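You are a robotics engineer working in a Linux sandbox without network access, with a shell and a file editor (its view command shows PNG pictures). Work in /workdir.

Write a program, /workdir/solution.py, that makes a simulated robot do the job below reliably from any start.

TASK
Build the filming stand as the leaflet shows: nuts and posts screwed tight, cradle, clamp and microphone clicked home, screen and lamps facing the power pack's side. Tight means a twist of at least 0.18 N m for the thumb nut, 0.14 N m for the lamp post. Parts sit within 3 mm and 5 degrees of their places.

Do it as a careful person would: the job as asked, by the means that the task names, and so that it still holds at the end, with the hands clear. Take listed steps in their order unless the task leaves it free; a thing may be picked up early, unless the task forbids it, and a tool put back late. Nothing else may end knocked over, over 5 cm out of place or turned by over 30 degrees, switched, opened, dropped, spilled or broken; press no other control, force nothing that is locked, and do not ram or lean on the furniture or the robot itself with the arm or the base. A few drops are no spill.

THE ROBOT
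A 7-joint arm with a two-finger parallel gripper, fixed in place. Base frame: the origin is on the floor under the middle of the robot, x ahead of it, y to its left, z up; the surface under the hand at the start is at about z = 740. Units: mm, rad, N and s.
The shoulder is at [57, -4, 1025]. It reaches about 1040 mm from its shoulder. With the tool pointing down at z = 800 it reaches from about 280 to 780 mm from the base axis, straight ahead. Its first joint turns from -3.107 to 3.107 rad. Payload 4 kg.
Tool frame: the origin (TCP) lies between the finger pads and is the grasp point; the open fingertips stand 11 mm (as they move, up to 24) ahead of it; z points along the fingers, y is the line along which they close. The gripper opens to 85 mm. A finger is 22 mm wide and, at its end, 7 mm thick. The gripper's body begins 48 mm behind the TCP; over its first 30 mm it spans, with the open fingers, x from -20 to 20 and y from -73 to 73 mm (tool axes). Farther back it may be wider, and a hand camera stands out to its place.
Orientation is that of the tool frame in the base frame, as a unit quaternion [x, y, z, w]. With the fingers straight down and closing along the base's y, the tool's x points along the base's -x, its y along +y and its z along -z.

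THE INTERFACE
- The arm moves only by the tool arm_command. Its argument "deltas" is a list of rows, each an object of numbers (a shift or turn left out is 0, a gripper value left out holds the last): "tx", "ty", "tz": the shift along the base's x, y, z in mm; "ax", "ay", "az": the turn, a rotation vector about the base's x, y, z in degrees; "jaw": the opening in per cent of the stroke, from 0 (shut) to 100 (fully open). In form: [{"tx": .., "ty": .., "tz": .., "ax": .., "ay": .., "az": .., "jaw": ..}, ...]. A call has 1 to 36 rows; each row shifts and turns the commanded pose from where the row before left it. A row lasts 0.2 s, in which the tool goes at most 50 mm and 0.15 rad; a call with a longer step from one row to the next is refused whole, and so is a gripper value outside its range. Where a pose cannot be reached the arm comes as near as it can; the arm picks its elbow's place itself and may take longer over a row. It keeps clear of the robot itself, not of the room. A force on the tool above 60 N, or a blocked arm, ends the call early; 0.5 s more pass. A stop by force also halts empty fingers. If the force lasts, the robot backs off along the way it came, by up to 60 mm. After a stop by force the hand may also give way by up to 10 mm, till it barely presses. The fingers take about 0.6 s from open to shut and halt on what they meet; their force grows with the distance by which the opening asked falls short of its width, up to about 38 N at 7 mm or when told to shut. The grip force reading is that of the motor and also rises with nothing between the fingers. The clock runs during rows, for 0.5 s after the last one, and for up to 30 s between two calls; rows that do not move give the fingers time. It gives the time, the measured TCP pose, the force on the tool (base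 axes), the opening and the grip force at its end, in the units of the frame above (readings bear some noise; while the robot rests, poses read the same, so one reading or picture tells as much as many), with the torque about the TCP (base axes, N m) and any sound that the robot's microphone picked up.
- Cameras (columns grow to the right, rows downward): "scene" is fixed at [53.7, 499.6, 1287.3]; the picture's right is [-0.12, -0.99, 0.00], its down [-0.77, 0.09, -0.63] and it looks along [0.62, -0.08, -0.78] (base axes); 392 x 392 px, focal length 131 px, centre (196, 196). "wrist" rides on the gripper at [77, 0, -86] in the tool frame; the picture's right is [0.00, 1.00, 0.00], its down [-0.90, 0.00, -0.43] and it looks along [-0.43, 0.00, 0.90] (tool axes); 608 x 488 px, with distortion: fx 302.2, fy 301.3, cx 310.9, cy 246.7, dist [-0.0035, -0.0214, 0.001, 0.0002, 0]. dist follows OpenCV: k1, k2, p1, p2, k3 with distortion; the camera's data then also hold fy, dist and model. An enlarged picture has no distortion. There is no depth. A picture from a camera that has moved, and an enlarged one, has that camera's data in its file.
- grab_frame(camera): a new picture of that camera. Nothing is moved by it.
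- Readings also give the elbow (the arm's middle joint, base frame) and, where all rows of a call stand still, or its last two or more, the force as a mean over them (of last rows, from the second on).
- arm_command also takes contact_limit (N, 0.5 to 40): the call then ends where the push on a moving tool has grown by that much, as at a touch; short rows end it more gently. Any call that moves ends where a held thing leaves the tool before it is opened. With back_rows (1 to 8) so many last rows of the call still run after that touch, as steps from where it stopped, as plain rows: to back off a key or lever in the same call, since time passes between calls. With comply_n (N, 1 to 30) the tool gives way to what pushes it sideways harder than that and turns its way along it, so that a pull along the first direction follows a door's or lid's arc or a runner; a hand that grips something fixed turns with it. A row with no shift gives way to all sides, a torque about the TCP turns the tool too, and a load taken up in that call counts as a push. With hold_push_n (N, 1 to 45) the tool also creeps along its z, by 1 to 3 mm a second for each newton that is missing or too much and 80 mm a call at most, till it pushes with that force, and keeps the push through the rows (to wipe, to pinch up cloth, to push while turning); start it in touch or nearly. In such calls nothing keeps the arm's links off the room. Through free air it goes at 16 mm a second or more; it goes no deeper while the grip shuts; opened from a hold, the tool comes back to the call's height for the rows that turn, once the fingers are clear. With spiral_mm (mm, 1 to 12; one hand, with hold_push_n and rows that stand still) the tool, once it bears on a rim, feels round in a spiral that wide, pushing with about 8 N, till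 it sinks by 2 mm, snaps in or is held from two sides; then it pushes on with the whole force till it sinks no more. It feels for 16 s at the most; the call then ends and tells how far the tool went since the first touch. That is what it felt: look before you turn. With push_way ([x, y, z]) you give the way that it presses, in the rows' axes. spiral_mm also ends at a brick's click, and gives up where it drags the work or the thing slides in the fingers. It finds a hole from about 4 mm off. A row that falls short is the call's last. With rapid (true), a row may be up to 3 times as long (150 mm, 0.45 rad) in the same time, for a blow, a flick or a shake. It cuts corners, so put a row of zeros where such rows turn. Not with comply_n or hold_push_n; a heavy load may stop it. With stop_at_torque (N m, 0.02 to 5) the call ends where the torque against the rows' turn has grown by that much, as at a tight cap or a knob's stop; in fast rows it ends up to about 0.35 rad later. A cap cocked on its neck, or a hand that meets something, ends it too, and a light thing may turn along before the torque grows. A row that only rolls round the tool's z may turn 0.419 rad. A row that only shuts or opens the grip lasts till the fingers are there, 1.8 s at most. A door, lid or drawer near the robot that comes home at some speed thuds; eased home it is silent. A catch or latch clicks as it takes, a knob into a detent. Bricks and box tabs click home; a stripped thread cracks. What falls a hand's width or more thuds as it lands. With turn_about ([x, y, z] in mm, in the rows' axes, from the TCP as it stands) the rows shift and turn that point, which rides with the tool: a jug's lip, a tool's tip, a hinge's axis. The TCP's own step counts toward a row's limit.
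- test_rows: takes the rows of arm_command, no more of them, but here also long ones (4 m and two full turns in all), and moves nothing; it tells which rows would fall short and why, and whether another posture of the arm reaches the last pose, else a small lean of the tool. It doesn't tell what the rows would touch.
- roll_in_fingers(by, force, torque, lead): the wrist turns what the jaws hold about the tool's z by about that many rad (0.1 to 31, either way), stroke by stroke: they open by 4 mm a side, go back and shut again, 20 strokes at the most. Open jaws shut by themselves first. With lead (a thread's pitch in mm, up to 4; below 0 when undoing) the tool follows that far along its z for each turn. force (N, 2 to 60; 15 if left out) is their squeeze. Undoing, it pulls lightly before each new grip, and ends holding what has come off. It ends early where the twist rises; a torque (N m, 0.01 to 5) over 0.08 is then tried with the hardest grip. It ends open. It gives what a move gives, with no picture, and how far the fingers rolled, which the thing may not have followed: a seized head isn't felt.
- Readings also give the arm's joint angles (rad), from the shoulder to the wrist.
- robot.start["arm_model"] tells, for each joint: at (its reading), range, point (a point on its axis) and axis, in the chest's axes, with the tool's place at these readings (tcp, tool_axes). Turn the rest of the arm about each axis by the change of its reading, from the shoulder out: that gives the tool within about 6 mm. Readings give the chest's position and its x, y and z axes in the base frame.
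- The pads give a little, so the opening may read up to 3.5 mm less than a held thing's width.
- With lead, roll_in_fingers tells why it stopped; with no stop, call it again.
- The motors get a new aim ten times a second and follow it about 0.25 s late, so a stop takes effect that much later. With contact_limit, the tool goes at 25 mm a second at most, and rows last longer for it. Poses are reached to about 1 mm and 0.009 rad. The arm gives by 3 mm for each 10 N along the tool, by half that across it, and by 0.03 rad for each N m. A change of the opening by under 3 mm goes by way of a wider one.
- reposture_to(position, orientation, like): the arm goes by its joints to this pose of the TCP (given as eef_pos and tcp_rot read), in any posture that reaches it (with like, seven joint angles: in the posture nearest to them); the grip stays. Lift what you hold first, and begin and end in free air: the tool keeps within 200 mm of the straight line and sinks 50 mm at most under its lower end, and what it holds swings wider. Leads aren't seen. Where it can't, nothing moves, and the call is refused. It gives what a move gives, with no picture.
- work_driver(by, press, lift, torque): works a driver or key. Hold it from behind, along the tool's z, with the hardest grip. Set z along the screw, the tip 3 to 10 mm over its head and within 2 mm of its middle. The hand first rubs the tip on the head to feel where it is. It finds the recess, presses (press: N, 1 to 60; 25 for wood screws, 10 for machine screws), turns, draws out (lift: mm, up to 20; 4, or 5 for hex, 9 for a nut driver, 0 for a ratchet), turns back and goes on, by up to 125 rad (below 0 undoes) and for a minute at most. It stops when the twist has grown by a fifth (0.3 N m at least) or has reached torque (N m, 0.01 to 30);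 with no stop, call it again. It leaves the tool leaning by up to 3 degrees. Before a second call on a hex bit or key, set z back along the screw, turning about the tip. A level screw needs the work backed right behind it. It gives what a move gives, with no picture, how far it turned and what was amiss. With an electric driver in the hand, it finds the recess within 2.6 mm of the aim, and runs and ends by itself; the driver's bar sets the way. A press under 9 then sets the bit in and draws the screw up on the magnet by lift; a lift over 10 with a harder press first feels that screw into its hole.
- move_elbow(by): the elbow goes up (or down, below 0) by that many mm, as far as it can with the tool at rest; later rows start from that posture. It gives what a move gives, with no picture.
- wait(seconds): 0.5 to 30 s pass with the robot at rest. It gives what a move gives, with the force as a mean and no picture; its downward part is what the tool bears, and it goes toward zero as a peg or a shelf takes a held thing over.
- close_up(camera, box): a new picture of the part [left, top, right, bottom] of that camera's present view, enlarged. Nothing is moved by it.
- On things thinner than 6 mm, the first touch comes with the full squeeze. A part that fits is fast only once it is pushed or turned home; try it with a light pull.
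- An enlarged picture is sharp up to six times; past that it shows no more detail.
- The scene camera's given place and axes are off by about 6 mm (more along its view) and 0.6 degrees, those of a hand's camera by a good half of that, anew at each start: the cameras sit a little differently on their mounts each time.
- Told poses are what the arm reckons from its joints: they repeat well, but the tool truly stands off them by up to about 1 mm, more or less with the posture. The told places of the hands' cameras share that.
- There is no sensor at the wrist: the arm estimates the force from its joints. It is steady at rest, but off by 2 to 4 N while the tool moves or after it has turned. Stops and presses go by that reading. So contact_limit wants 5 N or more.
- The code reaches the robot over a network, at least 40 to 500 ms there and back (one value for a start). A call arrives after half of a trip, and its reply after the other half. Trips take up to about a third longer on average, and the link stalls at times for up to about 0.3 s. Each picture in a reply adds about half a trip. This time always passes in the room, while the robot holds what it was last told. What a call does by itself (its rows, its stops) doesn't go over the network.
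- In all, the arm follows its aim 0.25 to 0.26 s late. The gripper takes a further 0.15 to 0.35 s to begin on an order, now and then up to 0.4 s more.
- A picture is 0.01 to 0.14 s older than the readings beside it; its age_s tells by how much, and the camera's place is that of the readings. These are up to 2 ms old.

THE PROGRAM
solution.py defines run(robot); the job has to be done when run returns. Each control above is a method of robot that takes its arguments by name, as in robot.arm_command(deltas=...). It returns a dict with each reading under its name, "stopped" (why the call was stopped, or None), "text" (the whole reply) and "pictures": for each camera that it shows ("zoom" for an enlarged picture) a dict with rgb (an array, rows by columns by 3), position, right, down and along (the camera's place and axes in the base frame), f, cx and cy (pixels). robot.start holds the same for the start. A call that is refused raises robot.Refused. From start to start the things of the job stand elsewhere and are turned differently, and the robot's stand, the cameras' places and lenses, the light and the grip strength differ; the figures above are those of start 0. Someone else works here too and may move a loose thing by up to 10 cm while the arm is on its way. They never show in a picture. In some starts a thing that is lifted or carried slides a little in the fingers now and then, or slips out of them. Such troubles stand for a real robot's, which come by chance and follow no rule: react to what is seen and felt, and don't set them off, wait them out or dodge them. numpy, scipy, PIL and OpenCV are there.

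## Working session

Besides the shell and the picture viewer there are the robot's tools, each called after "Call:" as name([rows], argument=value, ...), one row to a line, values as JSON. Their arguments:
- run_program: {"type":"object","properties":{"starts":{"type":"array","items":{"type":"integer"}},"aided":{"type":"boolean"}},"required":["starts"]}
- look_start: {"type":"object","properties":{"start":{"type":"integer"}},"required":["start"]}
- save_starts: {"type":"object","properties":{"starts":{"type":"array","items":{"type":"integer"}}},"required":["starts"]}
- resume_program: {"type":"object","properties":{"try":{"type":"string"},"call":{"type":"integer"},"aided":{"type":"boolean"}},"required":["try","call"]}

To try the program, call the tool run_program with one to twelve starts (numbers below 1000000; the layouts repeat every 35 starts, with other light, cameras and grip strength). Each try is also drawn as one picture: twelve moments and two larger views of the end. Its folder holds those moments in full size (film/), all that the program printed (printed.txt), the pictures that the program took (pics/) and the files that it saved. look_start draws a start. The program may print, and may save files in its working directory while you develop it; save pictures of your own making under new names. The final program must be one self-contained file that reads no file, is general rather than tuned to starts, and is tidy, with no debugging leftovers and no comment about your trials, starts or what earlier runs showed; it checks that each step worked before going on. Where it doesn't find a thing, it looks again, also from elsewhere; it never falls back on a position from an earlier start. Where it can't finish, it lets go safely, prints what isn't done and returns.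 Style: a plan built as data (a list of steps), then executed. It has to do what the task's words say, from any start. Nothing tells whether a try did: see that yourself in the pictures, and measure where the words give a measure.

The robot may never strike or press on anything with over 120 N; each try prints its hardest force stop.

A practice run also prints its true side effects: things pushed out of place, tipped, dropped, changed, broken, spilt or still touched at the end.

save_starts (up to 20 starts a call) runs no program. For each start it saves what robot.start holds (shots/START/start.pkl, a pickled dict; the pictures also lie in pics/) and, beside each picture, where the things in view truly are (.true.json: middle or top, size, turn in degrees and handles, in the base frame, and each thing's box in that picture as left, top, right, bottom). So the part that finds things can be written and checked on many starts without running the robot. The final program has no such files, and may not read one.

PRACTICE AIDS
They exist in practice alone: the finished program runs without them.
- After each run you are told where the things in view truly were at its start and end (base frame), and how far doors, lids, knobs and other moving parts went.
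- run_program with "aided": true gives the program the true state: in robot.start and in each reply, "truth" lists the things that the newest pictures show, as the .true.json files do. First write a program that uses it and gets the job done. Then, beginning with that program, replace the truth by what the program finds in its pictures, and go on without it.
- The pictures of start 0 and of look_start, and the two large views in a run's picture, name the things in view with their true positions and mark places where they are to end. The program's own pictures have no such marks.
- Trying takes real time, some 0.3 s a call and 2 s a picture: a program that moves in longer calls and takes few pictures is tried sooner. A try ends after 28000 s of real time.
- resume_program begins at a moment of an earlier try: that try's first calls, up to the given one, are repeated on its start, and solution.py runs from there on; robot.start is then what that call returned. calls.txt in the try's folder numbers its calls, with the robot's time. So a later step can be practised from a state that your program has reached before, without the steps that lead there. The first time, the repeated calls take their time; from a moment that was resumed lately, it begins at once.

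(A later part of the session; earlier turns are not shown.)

Call:
run_program(starts=[246,248,252,253,254,255,256,257,258,259,260,261], aided=false)

```text
start 246: the program ran to its end; ended at 2032 s after 748 calls; force stops 0; side effects: none; picture: runs/031_start246/film.png
truly, at the start (base frame, mm): cross bar middle [600.0, 481.0, 759.0], turned -42.0 degrees; spacer tube middle [221.0, 509.0, 757.0], turned 3.0 degrees; video lamp middle [642.0, 320.0, 764.0], turned 22.0 degrees; warm filter middle [772.0, 308.0, 775.0], turned -66.0 degrees; video lamp middle [706.0, 147.0, 764.0], turned -34.0 degrees; warm filter middle [807.0, 232.0, 775.0], turned -66.0 degrees; filming phone middle [399.0, 695.0, 774.0], turned -59.0 degrees; foam windscreen middle [226.0, 396.0, 755.0], turned 123.0 degrees; power pack middle [626.0, 199.0, 752.0], turned -127.0 degrees; shutter remote middle [459.0, 236.0, 747.0], turned -148.0 degrees; thumb nut middle [343.0, 514.0, 747.0], turned -87.0 degrees; lamp post middle [623.0, 91.0, 768.0], turned -117.0 degrees; thumb nut middle [189.0, 550.0, 747.0], turned 49.0 degrees; lamp post middle [547.0, 232.0, 768.0], turned -136.0 degrees; phone cradle middle [323.0, 646.0, 778.0], turned 138.0 degrees; top clamp middle [342.0, 323.0, 751.0], turned 111.0 degrees
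truly, at the end (base frame, mm): cross bar middle [502.0, 418.0, 797.0], turned 135.0 degrees; spacer tube middle [435.0, 483.0, 771.0], turned 80.0 degrees; video lamp middle [396.0, 520.0, 866.0], turned -43.0 degrees; warm filter middle [389.0, 512.0, 875.0], turned -44.0 degrees; spacer tube middle [568.0, 350.0, 771.0], turned 49.0 degrees; video lamp middle [603.0, 310.0, 866.0], turned -47.0 degrees; warm filter middle [595.0, 302.0, 875.0], turned -45.0 degrees; filming phone middle [502.0, 418.0, 830.0], turned -45.0 degrees; foam windscreen middle [502.0, 417.0, 912.0], turned 121.0 degrees; power pack middle [435.0, 393.0, 766.0], turned -45.0 degrees; shutter remote middle [495.0, 333.0, 761.0], turned -132.0 degrees; thumb nut middle [568.0, 350.0, 804.0], turned 156.0 degrees; lamp post middle [606.0, 312.0, 825.0], turned -100.0 degrees; thumb nut middle [436.0, 484.0, 804.0], turned 22.0 degrees; lamp post middle [398.0, 523.0, 825.0], turned -77.0 degrees; phone cradle middle [502.0, 418.0, 816.0], turned 135.0 degrees

start 248: the program ran to its end; ended at 1377 s after 566 calls; force stops 0; side effects: none; picture: runs/031_start248/film.png
truly, at the start (base frame, mm): cross bar middle [471.0, 557.0, 759.0], turned -41.0 degrees; spacer tube middle [57.0, 593.0, 757.0], turned 133.0 degrees; video lamp middle [524.0, 250.0, 764.0], turned -132.0 degrees; warm filter middle [629.0, 381.0, 775.0], turned -51.0 degrees; spacer tube middle [234.0, 346.0, 757.0], turned 122.0 degrees; video lamp middle [624.0, 250.0, 764.0], turned 59.0 degrees; warm filter middle [683.0, 316.0, 775.0], turned -51.0 degrees; filming phone middle [252.0, 803.0, 774.0], turned -43.0 degrees; foam windscreen middle [13.0, 643.0, 755.0], turned -38.0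 degrees; power pack middle [495.0, 349.0, 752.0], turned -146.0 degrees; shutter remote middle [720.0, 401.0, 747.0], turned -131.0 degrees; thumb nut middle [184.0, 532.0, 747.0], turned -47.0 degrees; lamp post middle [247.0, 409.0, 768.0], turned 104.0 degrees; thumb nut middle [192.0, 451.0, 747.0], turned 74.0 degrees; lamp post middle [436.0, 264.0, 768.0], turned 63.0 degrees; phone cradle middle [185.0, 725.0, 771.0], turned -41.0 degrees
truly, at the end (base frame, mm): cross bar middle [360.0, 489.0, 797.0], turned -45.0 degrees; spacer tube middle [426.0, 422.0, 771.0], turned 94.0 degrees; video lamp middle [462.0, 382.0, 866.0], turned -45.0 degrees; warm filter middle [454.0, 373.0, 875.0], turned 135.0 degrees; spacer tube middle [294.0, 554.0, 771.0], turned 142.0 degrees; video lamp middle [253.0, 591.0, 866.0], turned -46.0 degrees; warm filter middle [244.0, 583.0, 875.0], turned 135.0 degrees; filming phone middle [361.0, 488.0, 830.0], turned -44.0 degrees; foam windscreen middle [361.0, 489.0, 912.0], turned -51.0 degrees; power pack middle [294.0, 464.0, 766.0], turned -45.0 degrees; shutter remote middle [354.0, 404.0, 761.0], turned -98.0 degrees; thumb nut middle [294.0, 555.0, 804.0], turned -94.0 degrees; lamp post middle [256.0, 593.0, 825.0], turned 136.0 degrees; thumb nut middle [427.0, 422.0, 804.0], turned 11.0 degrees; lamp post middle [465.0, 384.0, 825.0], turned 77.0 degrees; phone cradle middle [360.0, 489.0, 816.0], turned -45.0 degrees

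start 252: the program ran to its end; ended at 1508 s after 592 calls; force stops 0; side effects: none; picture: runs/031_start252/film.png
truly, at the start (base frame, mm): cross bar middle [503.0, 419.0, 759.0], turned -45.0 degrees; spacer tube middle [90.0, 588.0, 757.0], turned 36.0 degrees; video lamp middle [301.0, 234.0, 764.0], turned -156.0 degrees; warm filter middle [653.0, 183.0, 775.0], turned -13.0 degrees; spacer tube middle [187.0, 334.0, 757.0], turned -90.0 degrees; video lamp middle [529.0, 132.0, 764.0], turned -11.0 degrees; warm filter middle [735.0, 165.0, 775.0], turned -13.0 degrees; filming phone middle [313.0, 652.0, 774.0], turned -50.0 degrees; foam windscreen middle [84.0, 383.0, 755.0], turned 55.0 degrees; power pack middle [603.0, 56.0, 752.0], turned 178.0 degrees; shutter remote middle [625.0, 397.0, 747.0], turned 152.0 degrees; thumb nut middle [94.0, 443.0, 747.0], turned 32.0 degrees; lamp post middle [267.0, 318.0, 768.0], turned 110.0 degrees; thumb nut middle [99.0, 515.0, 747.0], turned -47.0 degrees; lamp post middle [398.0, 105.0, 768.0], turned -6.0 degrees; phone cradle middle [243.0, 563.0, 771.0], turned -43.0 degrees
truly, at the end (base frame, mm): cross bar middle [430.0, 346.0, 797.0], turned 135.0 degrees; spacer tube middle [364.0, 413.0, 771.0], turned 7.0 degrees; video lamp middle [533.0, 239.0, 866.0], turned -46.0 degrees; warm filter middle [314.0, 440.0, 875.0], turned 135.0 degrees; spacer tube middle [498.0, 280.0, 771.0], turned -121.0 degrees; video lamp middle [323.0, 448.0, 866.0], turned -45.0 degrees; warm filter middle [524.0, 231.0, 875.0], turned -46.0 degrees; filming phone middle [430.0, 347.0, 830.0], turned -45.0 degrees; foam windscreen middle [430.0, 347.0, 912.0], turned 25.0 degrees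; power pack middle [364.0, 322.0, 766.0], turned -45.0 degrees; shutter remote middle [424.0, 263.0, 761.0], turned 166.0 degrees; thumb nut middle [364.0, 413.0, 804.0], turned -13.0 degrees; lamp post middle [535.0, 242.0, 825.0], turned 104.0 degrees; thumb nut middle [498.0, 280.0, 804.0], turned -133.0 degrees; lamp post middle [325.0, 451.0, 825.0], turned 46.0 degrees; phone cradle middle [430.0, 346.0, 816.0], turned -45.0 degrees

start 253: the program ran to its end; ended at 1571 s after 619 calls; force stops 0; side effects: none; picture: runs/031_start253/film.png
truly, at the start (base frame, mm): cross bar middle [599.0, 447.0, 759.0], turned -47.0 degrees; spacer tube middle [52.0, 487.0, 757.0], turned -125.0 degrees; video lamp middle [554.0, 101.0, 764.0], turned -16.0 degrees; warm filter middle [691.0, 251.0, 775.0], turned -52.0 degrees; spacer tube middle [124.0, 590.0, 757.0], turned -99.0 degrees; video lamp middle [605.0, 202.0, 764.0], turned -173.0 degrees; warm filter middle [743.0, 185.0, 775.0], turned -52.0 degrees; filming phone middle [402.0, 638.0, 774.0], turned -44.0 degrees; foam windscreen middle [333.0, 402.0, 755.0], turned -17.0 degrees; power pack middle [315.0, 276.0, 752.0], turned 153.0 degrees; lamp post middle [456.0, 168.0, 768.0], turned -80.0 degrees; thumb nut middle [190.0, 469.0, 747.0], turned 165.0 degrees; lamp post middle [848.0, 120.0, 768.0], turned -69.0 degrees; phone cradle middle [304.0, 625.0, 778.0], turned 134.0 degrees; top clamp middle [261.0, 575.0, 751.0], turned -40.0 degrees; microphone middle [241.0, 379.0, 769.0], turned -24.0 degrees
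truly, at the end (base frame, mm): cross bar middle [502.0, 344.0, 797.0], turned 134.0 degrees; spacer tube middle [436.0, 412.0, 771.0], turned -156.0 degrees; video lamp middle [602.0, 235.0, 866.0], turned -47.0 degrees; warm filter middle [388.0, 440.0, 875.0], turned 133.0 degrees; spacer tube middle [566.0, 277.0, 771.0], turned -146.0 degrees; video lamp middle [397.0, 448.0, 866.0], turned -47.0 degrees; warm filter middle [593.0, 227.0, 875.0], turned -46.0 degrees; filming phone middle [503.0, 343.0, 830.0], turned -46.0 degrees; foam windscreen middle [502.0, 343.0, 912.0], turned -151.0 degrees; power pack middle [435.0, 322.0, 766.0], turned -46.0 degrees; shutter remote middle [494.0, 260.0, 761.0], turned 38.0 degrees; thumb nut middle [567.0, 276.0, 804.0], turned -42.0 degrees; lamp post middle [400.0, 451.0, 825.0], turned -44.0 degrees; thumb nut middle [437.0, 412.0, 804.0], turned 141.0 degrees; lamp post middle [605.0, 237.0, 825.0], turned -43.0 degrees; phone cradle middle [502.0, 344.0, 816.0], turned 134.0 degrees

start 254: the program ran to its end; ended at 1526 s after 583 calls; force stops 0; side effects: none; picture: runs/031_start254/film.png
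truly, at the start (base frame, mm): cross bar middle [550.0, 431.0, 759.0], turned -43.0 degrees; spacer tube middle [467.0, 618.0, 757.0], turned -49.0 degrees; video lamp middle [698.0, 205.0, 764.0], turned -175.0 degrees; warm filter middle [760.0, 318.0, 775.0], turned -58.0 degrees; spacer tube middle [172.0, 672.0, 757.0], turned 85.0 degrees; video lamp middle [841.0, 150.0, 764.0], turned 149.0 degrees; warm filter middle [804.0, 246.0, 775.0], turned -58.0 degrees; filming phone middle [336.0, 671.0, 774.0], turned -50.0 degrees; foam windscreen middle [296.0, 483.0, 755.0], turned -176.0 degrees; power pack middle [371.0, 231.0, 752.0], turned 44.0 degrees; shutter remote middle [556.0, 124.0, 747.0], turned -126.0 degrees; thumb nut middle [107.0, 495.0, 747.0], turned 102.0 degrees; lamp post middle [628.0, 38.0, 768.0], turned 177.0 degrees; thumb nut middle [160.0, 532.0, 747.0], turned -52.0 degrees; lamp post middle [766.0, 167.0, 768.0], turned 37.0 degrees; phone cradle middle [312.0, 581.0, 771.0], turned -45.0 degrees
truly, at the end (base frame, mm): cross bar middle [465.0, 383.0, 797.0], turned 136.0 degrees; spacer tube middle [533.0, 315.0, 771.0], turned -66.0 degrees; video lamp middle [357.0, 483.0, 866.0], turned -42.0 degrees; warm filter middle [350.0, 475.0, 875.0], turned -44.0 degrees; spacer tube middle [398.0, 448.0, 771.0], turned -91.0 degrees; video lamp middle [568.0, 276.0, 866.0], turned -44.0 degrees; warm filter middle [561.0, 268.0, 875.0], turned -44.0 degrees; filming phone middle [466.0, 383.0, 830.0], turned -45.0 degrees; foam windscreen middle [466.0, 382.0, 912.0], turned 91.0 degrees; power pack middle [399.0, 357.0, 766.0], turned 136.0 degrees; shutter remote middle [460.0, 297.0, 761.0], turned -95.0 degrees; thumb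 nut middle [398.0, 447.0, 804.0], turned 53.0 degrees; lamp post middle [359.0, 486.0, 825.0], turned -131.0 degrees; thumb nut middle [532.0, 316.0, 804.0], turned -127.0 degrees; lamp post middle [571.0, 279.0, 825.0], turned 100.0 degrees; phone cradle middle [465.0, 383.0, 816.0], turned -45.0 degrees

start 255: the program ran to its end; ended at 1447 s after 612 calls; force stops 0; side effects: none; picture: runs/031_start255/film.png
truly, at the start (base frame, mm): cross bar middle [508.0, 474.0, 759.0], turned -45.0 degrees; spacer tube middle [185.0, 448.0, 757.0], turned 42.0 degrees; video lamp middle [500.0, 229.0, 764.0], turned 65.0 degrees; spacer tube middle [217.0, 372.0, 757.0], turned -123.0 degrees; video lamp middle [524.0, 21.0, 764.0], turned -10.0 degrees; filming phone middle [286.0, 649.0, 774.0], turned -34.0 degrees; foam windscreen middle [98.0, 683.0, 755.0], turned 99.0 degrees; power pack middle [325.0, 238.0, 752.0], turned 139.0 degrees; shutter remote middle [779.0, 337.0, 747.0], turned -7.0 degrees; thumb nut middle [159.0, 352.0, 747.0], turned -49.0 degrees; thumb nut middle [190.0, 521.0, 747.0], turned -155.0 degrees; lamp post middle [517.0, 151.0, 768.0], turned 26.0 degrees; phone cradle middle [225.0, 585.0, 771.0], turned -39.0 degrees; top clamp middle [312.0, 738.0, 751.0], turned 56.0 degrees; microphone middle [92.0, 498.0, 769.0], turned -45.0 degrees; microphone block middle [92.0, 498.0, 747.0], turned -45.0 degrees
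truly, at the end (base frame, mm): cross bar middle [397.0, 382.0, 797.0], turned -45.0 degrees; spacer tube middle [329.0, 448.0, 771.0], turned 38.0 degrees; video lamp middle [289.0, 483.0, 866.0], turned -45.0 degrees; warm filter middle [490.0, 266.0, 875.0], turned -45.0 degrees; video lamp middle [499.0, 275.0, 866.0], turned -45.0 degrees; warm filter middle [281.0, 476.0, 875.0], turned 135.0 degrees; filming phone middle [397.0, 382.0, 830.0], turned -45.0 degrees; foam windscreen middle [397.0, 382.0, 912.0], turned 69.0 degrees; power pack middle [330.0, 358.0, 766.0], turned -45.0 degrees; shutter remote middle [390.0, 298.0, 761.0], turned -22.0 degrees; thumb nut middle [462.0, 315.0, 804.0], turned -101.0 degrees; lamp post middle [502.0, 277.0, 825.0], turned 105.0 degrees; thumb nut middle [330.0, 449.0, 804.0], turned 172.0 degrees; lamp post middle [292.0, 486.0, 825.0], turned 52.0 degrees; phone cradle middle [397.0, 382.0, 816.0], turned -45.0 degrees; top clamp middle [397.0, 382.0, 863.0], turned 135.0 degrees

start 256: the program ran to its end; ended at 2483 s after 958 calls; force stops 0; side effects: none; picture: runs/031_start256/film.png
truly, at the start (base frame, mm): cross bar middle [639.0, 41.0, 759.0], turned -91.0 degrees; spacer tube middle [392.0, 216.0, 757.0], turned -118.0 degrees; video lamp middle [586.0, -276.0, 764.0], turned 58.0 degrees; warm filter middle [734.0, -230.0, 775.0], turned -115.0 degrees; spacer tube middle [347.0, 54.0, 757.0], turned 21.0 degrees; video lamp middle [425.0, -145.0, 764.0], turned 148.0 degrees; warm filter middle [699.0, -306.0, 775.0], turned -115.0 degrees; filming phone middle [651.0, 296.0, 774.0], turned -90.0 degrees; foam windscreen middle [711.0, 400.0, 755.0], turned -164.0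 degrees; power pack middle [424.0, -261.0, 752.0], turned 86.0 degrees; shutter remote middle [340.0, -209.0, 747.0], turned 168.0 degrees; thumb nut middle [469.0, 500.0, 747.0], turned -107.0 degrees; lamp post middle [546.0, -389.0, 768.0], turned -64.0 degrees; thumb nut middle [528.0, 450.0, 747.0], turned 114.0 degrees; lamp post middle [395.0, -86.0, 768.0], turned 28.0 degrees; phone cradle middle [572.0, 276.0, 771.0], turned -88.0 degrees
truly, at the end (base frame, mm): cross bar middle [549.0, 40.0, 797.0], turned -90.0 degrees; video lamp middle [546.0, 188.0, 866.0], turned -90.0 degrees; warm filter middle [535.0, 188.0, 875.0], turned -91.0 degrees; video lamp middle [545.0, -108.0, 866.0], turned -90.0 degrees; warm filter middle [534.0, -107.0, 875.0], turned -90.0 degrees; filming phone middle [650.0, 297.0, 774.0], turned -91.0 degrees; foam windscreen middle [711.0, 400.0, 755.0], turned -164.0 degrees; power pack middle [486.0, 70.0, 766.0], turned -90.0 degrees; shutter remote middle [485.0, -15.0, 761.0], turned -135.0 degrees; thumb nut middle [550.0, 134.0, 804.0], turned -165.0 degrees; lamp post middle [549.0, 188.0, 825.0], turned 31.0 degrees; thumb nut middle [549.0, -54.0, 804.0], turned 57.0 degrees; lamp post middle [549.0, -108.0, 825.0], turned 61.0 degrees; phone cradle middle [549.0, 40.0, 816.0], turned 90.0 degrees; top clamp middle [637.0, 450.0, 751.0], turned 174.0 degrees; microphone middle [474.0, 287.0, 769.0], turned -77.0 degrees
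Not done: phone, clamp, microphone, windscreen (something is in the way to the phone)

start 257: the program ran to its end; ended at 1609 s after 634 calls; force stops 0; side effects: none; picture: runs/031_start257/film.png
truly, at the start (base frame, mm): cross bar middle [554.0, 449.0, 759.0], turned -39.0 degrees; spacer tube middle [214.0, 326.0, 757.0], turned -68.0 degrees; video lamp middle [454.0, 103.0, 764.0], turned -123.0 degrees; warm filter middle [731.0, 264.0, 775.0], turned -48.0 degrees; spacer tube middle [365.0, 235.0, 757.0], turned -118.0 degrees; video lamp middle [517.0, 188.0, 764.0], turned 160.0 degrees; warm filter middle [788.0, 202.0, 775.0], turned -48.0 degrees; filming phone middle [342.0, 654.0, 774.0], turned -48.0 degrees; foam windscreen middle [277.0, 357.0, 755.0], turned 141.0 degrees; power pack middle [691.0, 82.0, 752.0], turned 8.0 degrees; thumb nut middle [136.0, 521.0, 747.0], turned -96.0 degrees; lamp post middle [283.0, 434.0, 768.0], turned -80.0 degrees; thumb nut middle [186.0, 572.0, 747.0], turned -90.0 degrees; lamp post middle [544.0, 60.0, 768.0], turned -123.0 degrees; phone cradle middle [313.0, 581.0, 771.0], turned -45.0 degrees; top clamp middle [337.0, 272.0, 751.0], turned 30.0 degrees
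truly, at the end (base frame, mm): cross bar middle [467.0, 381.0, 797.0], turned 135.0 degrees; spacer tube middle [400.0, 448.0, 771.0], turned -68.0 degrees; video lamp middle [360.0, 482.0, 866.0], turned -45.0 degrees; warm filter middle [352.0, 474.0, 875.0], turned 135.0 degrees; spacer tube middle [533.0, 315.0, 771.0], turned -179.0 degrees; video lamp middle [570.0, 274.0, 866.0], turned -46.0 degrees; warm filter middle [561.0, 265.0, 875.0], turned -46.0 degrees; filming phone middle [467.0, 381.0, 830.0], turned -45.0 degrees; foam windscreen middle [468.0, 381.0, 912.0], turned 141.0 degrees; power pack middle [400.0, 358.0, 766.0], turned 135.0 degrees; shutter remote middle [460.0, 298.0, 761.0], turned -44.0 degrees; thumb nut middle [401.0, 448.0, 804.0], turned -168.0 degrees; lamp post middle [362.0, 485.0, 825.0], turned -73.0 degrees; thumb nut middle [533.0, 315.0, 804.0], turned -151.0 degrees; lamp post middle [573.0, 277.0, 825.0], turned -104.0 degrees; phone cradle middle [467.0, 381.0, 816.0], turned -45.0 degrees

start 258: the program ran to its end; ended at 1768 s after 667 calls; force stops 0; side effects: none; picture: runs/031_start258/film.png
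truly, at the start (base frame, mm): cross bar middle [524.0, 508.0, 759.0], turned -52.0 degrees; spacer tube middle [439.0, 760.0, 757.0], turned 150.0 degrees; video lamp middle [425.0, 208.0, 764.0], turned -78.0 degrees; warm filter middle [675.0, 337.0, 775.0], turned -60.0 degrees; spacer tube middle [209.0, 461.0, 757.0], turned -7.0 degrees; video lamp middle [521.0, 223.0, 764.0], turned 142.0 degrees; warm filter middle [717.0, 265.0, 775.0], turned -60.0 degrees; filming phone middle [322.0, 687.0, 774.0], turned -39.0 degrees; foam windscreen middle [80.0, 484.0, 755.0], turned -50.0 degrees; power pack middle [584.0, 283.0, 752.0], turned 152.0 degrees; shutter remote middle [472.0, 124.0, 747.0], turned 135.0 degrees; thumb nut middle [19.0, 685.0, 747.0], turned 5.0 degrees; lamp post middle [567.0, 121.0, 768.0], turned 6.0 degrees; thumb nut middle [269.0, 351.0, 747.0], turned -145.0 degrees; lamp post middle [341.0, 294.0, 768.0], turned 80.0 degrees; phone cradle middle [266.0, 637.0, 771.0], turned -46.0 degrees
truly, at the end (base frame, mm): cross bar middle [431.0, 416.0, 797.0], turned -45.0 degrees; spacer tube middle [497.0, 350.0, 771.0], turned 176.0 degrees; video lamp middle [323.0, 518.0, 866.0], turned -45.0 degrees; warm filter middle [524.0, 302.0, 875.0], turned -45.0 degrees; spacer tube middle [364.0, 483.0, 771.0], turned -4.0 degrees; video lamp middle [533.0, 310.0, 866.0], turned -46.0 degrees; warm filter middle [314.0, 509.0, 875.0], turned 135.0 degrees; filming phone middle [431.0, 416.0, 830.0], turned -45.0 degrees; foam windscreen middle [431.0, 415.0, 912.0], turned -80.0 degrees; power pack middle [364.0, 393.0, 766.0], turned -45.0 degrees; shutter remote middle [425.0, 333.0, 761.0], turned -180.0 degrees; thumb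 nut middle [364.0, 483.0, 804.0], turned -30.0 degrees; lamp post middle [326.0, 521.0, 825.0], turned 45.0 degrees; thumb nut middle [498.0, 351.0, 804.0], turned -121.0 degrees; lamp post middle [536.0, 312.0, 825.0], turned 78.0 degrees; phone cradle middle [431.0, 416.0, 816.0], turned -45.0 degrees

start 259: the program ran to its end; ended at 1613 s after 581 calls; force stops 0; side effects: none; picture: runs/031_start259/film.png
truly, at the start (base frame, mm): cross bar middle [451.0, 543.0, 759.0], turned -43.0 degrees; spacer tube middle [118.0, 594.0, 757.0], turned 117.0 degrees; video lamp middle [488.0, 324.0, 764.0], turned 55.0 degrees; warm filter middle [611.0, 388.0, 775.0], turned -53.0 degrees; spacer tube middle [36.0, 580.0, 757.0], turned 122.0 degrees; video lamp middle [779.0, 283.0, 764.0], turned 147.0 degrees; warm filter middle [661.0, 321.0, 775.0], turned -53.0 degrees; filming phone middle [282.0, 741.0, 774.0], turned -45.0 degrees; foam windscreen middle [92.0, 512.0, 755.0], turned 108.0 degrees; power pack middle [759.0, 425.0, 752.0], turned 12.0 degrees; shutter remote middle [541.0, 281.0, 747.0], turned -52.0 degrees; thumb nut middle [7.0, 704.0, 747.0], turned 59.0 degrees; lamp post middle [413.0, 331.0, 768.0], turned -36.0 degrees; thumb nut middle [169.0, 427.0, 747.0], turned 145.0 degrees; lamp post middle [529.0, 157.0, 768.0], turned -113.0 degrees; phone cradle middle [220.0, 674.0, 771.0], turned -47.0 degrees
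truly, at the end (base frame, mm): cross bar middle [361.0, 488.0, 797.0], turned -45.0 degrees; spacer tube middle [294.0, 555.0, 771.0], turned 53.0 degrees; video lamp middle [464.0, 381.0, 866.0], turned -45.0 degrees; warm filter middle [245.0, 580.0, 875.0], turned 135.0 degrees; spacer tube middle [427.0, 422.0, 771.0], turned 91.0 degrees; video lamp middle [254.0, 589.0, 866.0], turned -45.0 degrees; warm filter middle [456.0, 372.0, 875.0], turned 135.0 degrees; filming phone middle [361.0, 488.0, 830.0], turned -45.0 degrees; foam windscreen middle [361.0, 488.0, 912.0], turned 91.0 degrees; power pack middle [295.0, 464.0, 766.0], turned 135.0 degrees; shutter remote middle [354.0, 404.0, 761.0], turned 22.0 degrees; thumb nut middle [427.0, 422.0, 804.0], turned -12.0 degrees; lamp post middle [467.0, 384.0, 825.0], turned -72.0 degrees; thumb nut middle [294.0, 554.0, 804.0], turned 129.0 degrees; lamp post middle [256.0, 591.0, 825.0], turned -25.0 degrees; phone cradle middle [361.0, 488.0, 816.0], turned -45.0 degrees

start 260: the program ran to its end; ended at 1336 s after 550 calls; force stops 0; side effects: none; picture: runs/031_start260/film.png
truly, at the start (base frame, mm): cross bar middle [534.0, 484.0, 759.0], turned -49.0 degrees; spacer tube middle [189.0, 617.0, 757.0], turned -26.0 degrees; video lamp middle [383.0, 237.0, 764.0], turned 56.0 degrees; warm filter middle [704.0, 243.0, 775.0], turned -42.0 degrees; spacer tube middle [83.0, 682.0, 757.0], turned 3.0 degrees; video lamp middle [800.0, 340.0, 764.0], turned 32.0 degrees; warm filter middle [767.0, 187.0, 775.0], turned -42.0 degrees; filming phone middle [299.0, 715.0, 774.0], turned -53.0 degrees; foam windscreen middle [151.0, 511.0, 755.0], turned -160.0 degrees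; power pack middle [522.0, 88.0, 752.0], turned -50.0 degrees; shutter remote middle [622.0, 101.0, 747.0], turned -65.0 degrees; thumb nut middle [64.0, 526.0, 747.0], turned 125.0 degrees; lamp post middle [497.0, 191.0, 768.0], turned -12.0 degrees; thumb nut middle [254.0, 461.0, 747.0], turned 5.0 degrees; lamp post middle [562.0, 169.0, 768.0], turned -125.0 degrees; phone cradle middle [290.0, 605.0, 771.0], turned -46.0 degrees
truly, at the end (base frame, mm): cross bar middle [431.0, 417.0, 797.0], turned -45.0 degrees; video lamp middle [534.0, 311.0, 866.0], turned -44.0 degrees; warm filter middle [526.0, 302.0, 875.0], turned -44.0 degrees; spacer tube middle [365.0, 483.0, 771.0], turned -12.0 degrees; video lamp middle [323.0, 518.0, 866.0], turned -45.0 degrees; warm filter middle [315.0, 510.0, 875.0], turned 135.0 degrees; filming phone middle [432.0, 417.0, 830.0], turned -45.0 degrees; foam windscreen middle [432.0, 417.0, 912.0], turned -174.0 degrees; power pack middle [365.0, 393.0, 766.0], turned 135.0 degrees; shutter remote middle [425.0, 333.0, 761.0], turned -25.0 degrees; thumb nut middle [498.0, 351.0, 804.0], turned 83.0 degrees; lamp post middle [536.0, 313.0, 825.0], turned -13.0 degrees; thumb nut middle [365.0, 484.0, 804.0], turned -68.0 degrees; lamp post middle [326.0, 522.0, 825.0], turned -71.0 degrees; phone cradle middle [431.0, 417.0, 816.0], turned -45.0 degrees; top clamp middle [432.0, 417.0, 863.0], turned 135.0 degrees

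start 261: the program ran to its end; ended at 1331 s after 552 calls; force stops 0; side effects: none; picture: runs/031_start261/film.png
truly, at the start (base frame, mm): cross bar middle [501.0, 516.0, 759.0], turned -48.0 degrees; spacer tube middle [73.0, 483.0, 757.0], turned 24.0 degrees; video lamp middle [310.0, 269.0, 764.0], turned 20.0 degrees; warm filter middle [662.0, 351.0, 775.0], turned -52.0 degrees; spacer tube middle [193.0, 565.0, 757.0], turned -141.0 degrees; video lamp middle [490.0, 211.0, 764.0], turned -43.0 degrees; warm filter middle [713.0, 284.0, 775.0], turned -52.0 degrees; filming phone middle [296.0, 770.0, 774.0], turned -67.0 degrees; foam windscreen middle [88.0, 580.0, 755.0], turned 16.0 degrees; power pack middle [544.0, 277.0, 752.0], turned 74.0 degrees; shutter remote middle [284.0, 354.0, 747.0], turned -161.0 degrees; thumb nut middle [-24.0, 610.0, 747.0], turned -102.0 degrees; lamp post middle [637.0, 151.0, 768.0], turned 27.0 degrees; thumb nut middle [180.0, 469.0, 747.0], turned -140.0 degrees; lamp post middle [537.0, 165.0, 768.0], turned 137.0 degrees; phone cradle middle [227.0, 684.0, 771.0], turned -52.0 degrees
truly, at the end (base frame, mm): cross bar middle [396.0, 453.0, 797.0], turned -45.0 degrees; video lamp middle [288.0, 555.0, 866.0], turned -45.0 degrees; warm filter middle [490.0, 337.0, 875.0], turned 135.0 degrees; video lamp middle [498.0, 345.0, 866.0], turned -45.0 degrees; warm filter middle [280.0, 546.0, 875.0], turned 135.0 degrees; filming phone middle [396.0, 453.0, 830.0], turned -45.0 degrees; foam windscreen middle [396.0, 452.0, 912.0], turned -28.0 degrees; power pack middle [329.0, 429.0, 766.0], turned 135.0 degrees; shutter remote middle [390.0, 369.0, 761.0], turned -160.0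 degrees; thumb nut middle [329.0, 519.0, 804.0], turned -122.0 degrees; lamp post middle [501.0, 348.0, 825.0], turned 76.0 degrees; thumb nut middle [462.0, 387.0, 804.0], turned -180.0 degrees; lamp post middle [291.0, 557.0, 825.0], turned -95.0 degrees; phone cradle middle [396.0, 453.0, 816.0], turned -45.0 degrees; top clamp middle [396.0, 453.0, 863.0], turned -45.0 degrees; microphone middle [396.0, 453.0, 890.0], turned -81.0 degrees
```

```bash
cd /workdir; for s in 246 248 252 253 254 255 256 257 258 259 260 261; do echo "== $s"; cat runs/031_start$s/printed.txt | head -20; done; ls runs/031_start256 runs/031_start256/film; cat dev/tl.py; cat dev/pp.py
```

```text
== 246
== 248
== 252
== 253
== 254
== 255
== 256
Not done: phone, clamp, microphone, windscreen (something is in the way to the phone)
== 257
== 258
== 259
== 260
== 261
runs/031_start256:
calls.txt
film
film.png
pics
printed.txt
solution.py

runs/031_start256/film:
00_0s.png
01_90s.png
02_130s.png
03_233s.png
04_389s.png
05_546s.png
06_869s.png
07_1156s.png
08_1423s.png
09_1795s.png
10_2103s.png
11_2483s.png
"""timeline of a run from its pictures: tl.py RUN FROM TO"""
exec(open('/workdir/dev/lib.py').read())
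run=sys.argv[1]; L=[l.split() for l in open(f'/workdir/runs/{run}/calls.txt')]
o=''
for l in L[int(sys.argv[2])-1:int(sys.argv[3])]:
    if l[3]=='close_up':
        c=json.load(open(picfile(run,int(l[0]))[:-4]+'.json')); t=camera_pose(c)@inverse(CAMERA_IN_TOOL)
        print(o,l[0],l[1],t[:3,3].round(),polar(t)[3:].round(),round(c['f'])); o=''
    else: o+=l[3][0]+str(int(float(l[1])))+' '
print(o)
"""pp.py COLS SCALE run n n run n ... : the program's pictures by call number"""
exec(open('/workdir/dev/lib.py').read())
cols=int(sys.argv[1]); sc=float(sys.argv[2]); ims=[]
for a in sys.argv[3:]:
    if 'start' in a: run=a; continue
    im=cv2.imread(picfile(run,int(a)))[::-1,::-1]; im=np.clip(255*(im/255.)**(1/1.4),0,255).astype(np.uint8)
    im=cv2.resize(im,(int(608*sc),int(488*sc)),interpolation=cv2.INTER_AREA); cv2.putText(im,run[4:]+' '+a,(4,14),0,.45,(0,255,255)); ims.append(im)
tile(ims,cols)
```

View /workdir/runs/031_start256/film.png

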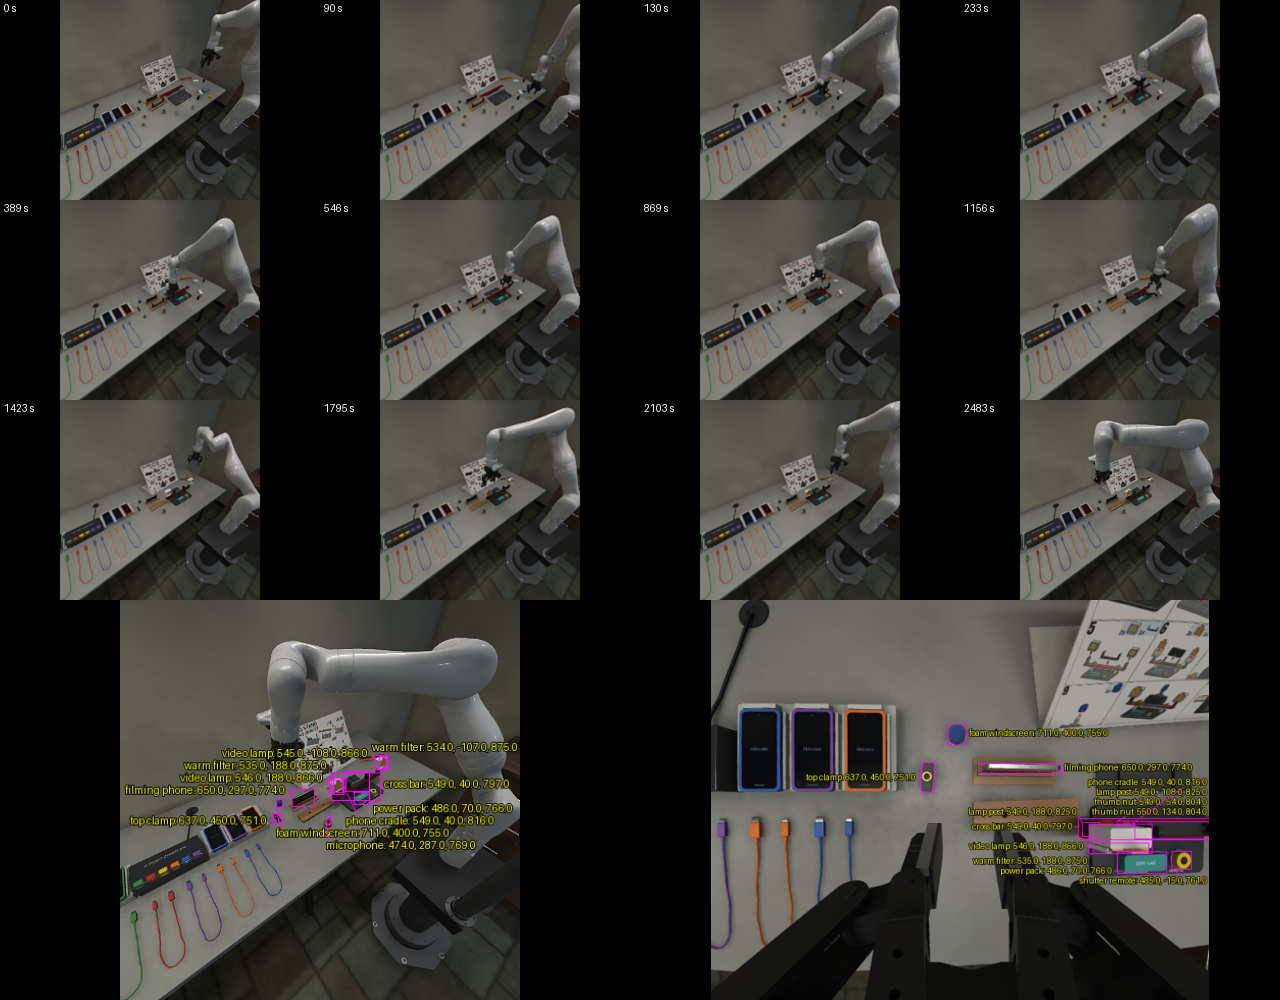

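```bash
cd /workdir; grep -n "in the way to" solution.py; grep -n "^def \|^class \|    def " solution.py | sed -n 1,260p | awk -F'[(]' '{printf "%s; ", $1}' | sed 's/    def //g; s/def //g'
```

```text
1935:                raise Trouble(f"something is in the way to the {name}")
2045:            raise Trouble(f"something is in the way to the {part.kind.name}")
28:shift; 34:turn; 41:inverse; 48:carry; 53:rotation_vector; 57:difference; 62:heading; 66:wrapped; 70:angle_between; 74:turn_onto; 80:length; 84:thinned; 91:class Solid:; 94:__init__; 105:moved; 108:hides; 118:class Shape:; 121:__init__; 132:_sample_edges; 144:_sample_faces; 154:hides; 160:outline; 169:surface; 175:distance; 181:box; 185:slab; 192:lathe; 198:disc; 202:lid; 206:mirrored; 271:fingertip; 276:finger_poses; 281:class Grip:; 294:class Kind:; 309:twins; 312:alike; 318:is_near; 322:can_stand; 326:stances; 349:makeshift; 415:class Group:; 426:lowest; 430:shape; 436:alone; 454:class Mount:; 457:__init__; 461:camera_pose; 467:table_colour; 476:brush; 480:class View:; 483:__init__; 496:pose; 500:colours; 505:    tint; 515:ridges; 523:widened; 527:eye; 530:project; 536:project_strokes; 540:ground; 546:shows; 554:look_up; 560:sample; 566:class Trace:; 569:__init__; 589:_find_edges; 604:pull; 611:hits; 617:leverage; 623:nudge; 627:solve; 646:blurs; 651:fit; 664:edge_match; 670:colour_match; 680:likeness; 690:direction_of; 695:search_step; 699:candidates; 742:settle; 749:spot_leaflet; 755:likeliest; 764:support; 771:class Sieve:; 775:__init__; 784:_layers; 791:_make_masks; 796:    flat; 800:    masks; 819:glimpses; 846:ranged; 863:evidence; 876:sides_of; 885:unexplained; 901:red_strips; 916:calibrate; 947:class Trouble; 951:class Impasse; 955:bearing; 959:pointing_down; 964:polar; 972:from_polar; 977:wrist_of; 981:reachable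; 998:drawn_in; 1005:pointing_at; 1014:straight; 1022:bow; 1034:class Arm:; 1037:__init__; 1047:opening; 1051:joints; 1054:measured; 1059:ask; 1065:call; 1071:pause; 1074:is_at; 1078:keep_elbow_up; 1085:follow; 1108:move; 1111:stay; 1114:ease; 1118:skim; 1123:roll; 1128:is_contorted; 1134:unfold; 1142:swing; 1150:picture; 1175:class Thing:; 1185:on_stand; 1189:body; 1193:middle; 1197:corners; 1201:levelled; 1209:gap; 1221:is_clear; 1225:passes; 1232:lowest; 1236:hand; 1241:class Scene:; 1247:__init__; 1255:named; 1258:loose; 1262:lacks; 1265:bodies; 1268:riders; 1272:place; 1277:forget; 1285:screens; 1292:whole; 1299:match; 1305:measure; 1317:is_gone; 1323:tell_front; 1329:review; 1339:sightings; 1354:scan; 1369:scan_cradle; 1378:search; 1384:    weigh; 1401:    refine; 1407:    best; 1410:    turned; 1428:pin_down; 1445:note_ground; 1450:inland; 1454:rests; 1485:class Grasp:; 1500:suited; 1506:grasp_poses; 1533:squared; 1540:access; 1550:choose_goal; 1552:awkwardness; 1567:choose_grasp; 1604:fitting_grasp; 1613:choose_regrasp; 1621:is_ready; 1638:shove_poses; 1650:choose_shove; 1654:moved; 1657:drawback; 1679:class Step:; 1697:fast; 1701:class Builder:; 1702:__init__; 1714:load; 1719:obstacles; 1722:route; 1734:rise; 1740:travel; 1756:look_at; 1772:work_places; 1786:find_foot; 1798:calibrate_on; 1822:spots; 1827:survey; 1839:seek; 1856:find_stand; 1867:look_round; 1875:study; 1898:find; 1919:close_on; 1924:    look_again; 1951:lift; 1963:has_slipped; 1966:feel_part; 1972:watch_part; 1977:    fitted; 1990:look_past_part; 1998:height_over; 2001:over; 2005:lower; 2012:let_go; 2019:draw_back; 2022:set_down; 2031:put_back; 2039:shove; 2053:rearrange; 2062:take; 2081:make_room; 2086:    hinders; 2099:seat_of; 2104:goal_of; 2109:aim; 2128:probe; 2132:    lean; 2145:grip_higher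; 2155:insert; 2163:    home; 2166:    entered; 2185:run_down; 2202:tighten; 2204:    stops; 2218:is_seated; 2225:check; 2227:    sits; 2243:fit_part; 2257:attempt; 2271:inspect; 2283:recover; 2305:undone; 2308:build; 2326:withdraw; 2360:run; 
```

```bash
cd /workdir; sed -n 1034,1150p solution.py; sed -n 1915,1950p solution.py; sed -n 2257,2369p solution.py
```

```text
class Arm:
    """The robot, moved by tool poses."""

    def __init__(self, robot):
        self.robot = robot
        self.mount = Mount()
        self.lens = robot.start["pictures"]["wrist"]
        self.reply = robot.start
        self.offset = camera_pose(self.lens) @ inverse(CAMERA_IN_TOOL)[:, 3] - [*robot.start["eef_pos"], 1]
        self.pose = self.measured()
        self.heard = ""

    @property
    def opening(self):
        return self.reply["gripper_width"]

    @property
    def joints(self):
        return np.degrees(self.reply["joint angles"])

    def measured(self):
        pose = shift(*(self.reply["eef_pos"] + self.offset[:3]))
        pose[:3, :3] = Rotation.from_quat(self.reply["tcp_rot"]).as_matrix()
        return pose

    def ask(self, control, **arguments):
        try:
            return getattr(self.robot, control)(**arguments)
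        except self.robot.Refused as refusal:
            raise Trouble(f"the robot refused: {refusal}") from refusal

    def call(self, control, **arguments):
        self.reply = self.ask(control, **arguments)
        self.pose = self.measured()
        self.heard += self.reply["text"]
        return self.reply

    def pause(self):
        self.call("wait", seconds=0.5)

    def is_at(self, pose):
        miss = difference(self.measured(), pose)
        return length(miss[:3]) < 6 and length(miss[3:]) < 3

    def keep_elbow_up(self):
        """Raises an elbow that has swung out sideways as the tool tilted, unless that would wind up the wrist."""
        elbow = carry(turn(z=-bearing(self.pose[:3, 3])), self.reply["elbow"] - SHOULDER)
        if abs(elbow[1]) > 130 and self.joints[5] > 50:
            with suppress(Trouble):
                self.call("move_elbow", by=200)

    def follow(self, poses, opening=None, opening_row=0, **options):
        """Leads the tool through the poses, one a row. Tells why it stopped short, if it did."""
        leans = [angle_between(pose[:3, 2], -UP) for pose in (self.pose, poses[-1])]
        tilting = max(leans) > 20 and angle_between(self.pose[:3, 2], poses[-1][:3, 2]) > 5
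        size = 3 if tilting else 36
        for first in range(0, len(poses), size):
            chunk = poses[first:first + size]
            rows = [dict(zip(("tx", "ty", "tz", "ax", "ay", "az"), difference(pose, before).round(4).tolist()))
                    for before, pose in zip([self.pose, *chunk], chunk)]
            if opening is not None and first <= opening_row < first + size:
                rows[opening_row - first]["jaw"] = float(np.clip(100 * opening / FULL_OPENING, 0, 100))
            if self.call("arm_command", deltas=rows, **options)["stopped"]:
                return self.reply["stopped"]
            if tilting:
                self.keep_elbow_up()
            if "hold_push_n" not in options:
                if not self.is_at(chunk[-1]):
                    self.pause()
                if not self.is_at(chunk[-1]):
                    return FELL_SHORT
                self.pose = chunk[-1]
        return None

    def move(self, goal, step=20.0, **options):
        return self.follow(straight(self.pose, goal, step), **options)

    def stay(self, rows=1, **options):
        return self.follow([self.pose] * rows, **options)

    def ease(self, goal, force=9.0):
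        """Goes gently to the goal and tells whether it got there; a first stop may be just a push letting up."""
        return any(not self.move(goal, 5, contact_limit=force) for _ in range(2))

    def skim(self, depth, spare=0.0):
        """Feels for the table within depth below the fingertips, and stays a hair and spare above it."""
        self.move(shift(z=-depth) @ self.pose, 1, contact_limit=5)
        self.move(shift(z=spare + 0.5) @ self.pose)

    def roll(self, angle, advance, **options):
        """Turns the tool about its own axis while it advances along it."""
        shares = np.linspace(0, 1, int(abs(angle) / 23) + 2)[1:]
        return self.follow([self.pose @ turn(z=angle * s) @ shift(z=advance * s) for s in shares], **options)

    def is_contorted(self):
        """Whether the arm is bent over backward, or holds the tool upright with its wrist turned over."""
        joints = self.joints
        backward = joints[1] < 0 and abs(wrapped(joints[0] - bearing(self.pose[:3, 3]))) > 60
        return backward or self.pose[2, 2] < -0.96 and (abs(joints[4]) > 110 or joints[5] < 0)

    def unfold(self):
        """Brings the arm into the usual posture, with its first joint toward the tool."""
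        around = bearing(self.pose[:3, 3])
        pose = shift(*self.pose[:3, 3]) @ shift(z=60) @ pointing_down(around - 90)
        self.call("reposture_to", position=pose[:3, 3].tolist(),
                  orientation=Rotation.from_matrix(pose[:3, :3]).as_quat().tolist(),
                  like=[float(np.radians(around)), 0.3, 0, 1.4, 0, 1.4, 1.6])

    def swing(self, start, goal):
        """Poses from start (not among them) to goal; the tool tips fore and aft only while it doesn't lean sideways."""
        first, last = polar(start, self.joints[6] - 180), polar(goal)
        stations = [first, last]
        if abs(first[5] - last[5]) > 10:
            stations[1:1] = [end * [1, 1, 1, 1, 0, 1] for end in (first, last) if abs(end[4]) > 3]
        return [pose for a, b in zip(stations, stations[1:]) for pose in bow(a, b)]

    def picture(self, points=None, margin=6.0):
        raise Trouble(f"the {kind.name} does not stay put")

    # ------------------------------------------------------------ holding

    def close_on(self, part, grasp, views):
        """Puts the fingers round the part, watching that it stays where it is, and shuts them."""
        arm, name = self.arm, part.kind.name
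        least = 0.14 if part.upset else 0.25

        def look_again():
            views.append(arm.picture(part.corners))
            self.scene.measure(part, views, 1.5, rise=1)
            if self.scene.match(part, views[-1:])[0] < least:
                raise Trouble(f"the {name} has moved")

        part.bad_grasps.append(part.pose @ grasp.hold)
        self.travel(part.pose @ grasp.hold @ shift(z=-grasp.standoff), grasp.opening)
        look_again()
        if arm.move(part.pose @ grasp.hold, 4, contact_limit=10):
            if length(difference(arm.pose, part.pose @ grasp.hold)[:3]) > 3:
                raise Trouble(f"something is in the way to the {name}")
        look_again()
        tips, level = lowest(hand(arm.pose, grasp.grip.width)), self.scene.level
        if tips < max(level, lowest([part.body])) + 1 < level + 4:
            swing = lowest(hand(arm.pose, grasp.opening)) - tips
            arm.skim(swing + 3, swing)
        arm.stay(3, opening=0)
        arm.pose = arm.measured()
        if not max(grasp.grip.width - 4, grasp.grip.width / 2) < arm.opening < grasp.grip.width + 2.5:
            arm.stay(opening=grasp.opening)
            raise Trouble(f"the fingers missed the {name}")
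        self.held, self.grasp = part, grasp
        self.in_hand = inverse(squared(inverse(part.pose) @ arm.pose, grasp.grip))
        self.lift(grasp.way_out)
        part.holder, part.upset, part.bad_grasps = None, False, []

    def attempt(self, step):
        fresh = self.held is None
        if fresh:
            self.make_room(step)
        part = self.held or self.take(step)
        views = self.fit_part(step, fresh) if self.held else []
        part.holder, part.upset = self.built[step.base], False
        if not self.check(step, part, views):
            part.upset = True
            raise Trouble(f"the {step.name} does not sit right")
        part.fitted = True
        self.built[step.name] = part
        self.last_gain = self.arm.reply["time"]

    def inspect(self, views):
        """Goes over the stand; a step whose part has left its seat counts as undone, with all that rests on it."""
        for step in self.plan:
            part = self.built.get(step.name)
            if not part or step.locked or step.thread or self.scene.match(part, views)[1] < 0.15:
                continue
            if not self.check(step, part, views):
                part.upset = True
                for each in (part, *self.scene.riders(part)):
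                    each.fitted = False
                self.built = {name: thing for name, thing in self.built.items() if thing.fitted}

    def recover(self, step, regrasp):
        """Gets the hand into free air and looks for what may have changed."""
        arm, part = self.arm, self.held
        arm.pause()
        slipped = self.has_slipped()
        if slipped:
            self.held = None
            self.scene.forget(part)
            half_home = shift(z=step.depth / 2) @ self.grasp.goal
            self.scene.former[part.kind] += [self.grasp.origin, self.grasp.goal, half_home]
        if self.held:
            self.lift([(step.depth + 10) * UP])
        else:
            self.draw_back()
        views = self.find_stand()
        if slipped:
            self.seek(part.middle)
        self.inspect(views)
        if self.held and (regrasp or not self.grasp.direct or step is not self.undone[0]):
            self.put_back()

    @property
    def undone(self):
        return [step for step in self.plan if step.name not in self.built]

    def build(self):
        """Works off the plan's first undone step, again and again, till a last look over the stand finds none."""
        tries, trouble = Counter(), None
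        while self.undone:
            step = self.undone[0]
            tries[step.name] += 1
            if tries[step.name] > 9 or isinstance(trouble, Impasse):
                raise trouble or Trouble(f"the {step.name} does not stay in its place")
            try:
                if trouble:
                    self.recover(step, tries[step.name] % 3 == 1)
                trouble = None
                self.attempt(self.undone[0])
                if not self.undone:
                    self.inspect(self.find_stand())
            except Trouble as new:
                trouble = new

    def withdraw(self):
        """Puts back what the hand still holds, and raises the hand clear of the work."""
        if self.held and not self.has_slipped():
            with suppress(Trouble):
                self.lift([30 * UP])
                self.put_back()
        if self.held:
            self.arm.ease(shift(z=self.scene.level - lowest(self.load(self.arm.pose))) @ self.arm.pose, 7)
            self.let_go(self.arm.pose @ self.in_hand)
        self.rise()


# ---------------------------------------------------------------- the leaflet's steps

SIDES = (("left", -1), ("right", 1))
PLAN = [
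    Step("remote", "remote", "foot", (55, -36, 14), 5),
    Step("power pack", "power pack", "foot", (-30, -36, 14), 6),
    *[Step(f"{side} spacer", "spacer", "foot", (94 * sign, 28, 14), 58, locked=True) for side, sign in SIDES],
    Step("cross bar", "cross bar", "foot", (0, 28, 49), 23, locked=True),
    *[Step(f"{side} thumb nut", "thumb nut", "foot", (94 * sign, 28, 57), 15, thread=7.5, twist=0.18)
      for side, sign in SIDES],
    *[Step(f"{side} lamp post", "lamp post", "cross bar", (148 * sign, 0, 8), 9, thread=3.7, twist=0.14)
      for side, sign in SIDES],
    Step("cradle", "cradle", "cross bar", (0, 0, 8), 7, click=True),
    *[Step(f"{side} lamp", "lamp", f"{side} lamp post", (0, 0, 45), 11) for side, _ in SIDES],
    *[Step(f"{side} filter", "filter", f"{side} lamp", (0, -15.2, 4), 44, tippy=True) for side, _ in SIDES],
    Step("phone", "phone", "cradle", (0, 0, 5), 40, locked=True),
    Step("clamp", "clamp", "cradle", (0, 0, 62), 8, click=True),
    Step("microphone", "microphone", "clamp", (0, 0, 15), 9, click=True),
    Step("windscreen", "windscreen", "microphone", (0, 0, 22), 18),
]


def run(robot):
    builder = Builder(robot, PLAN)
    try:
        builder.find_foot()
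        builder.survey()
        builder.build()
    except Exception as trouble:
        print(f"Not done: {', '.join(step.name for step in builder.undone)} ({trouble})")
    with suppress(Trouble):
        builder.withdraw()
```

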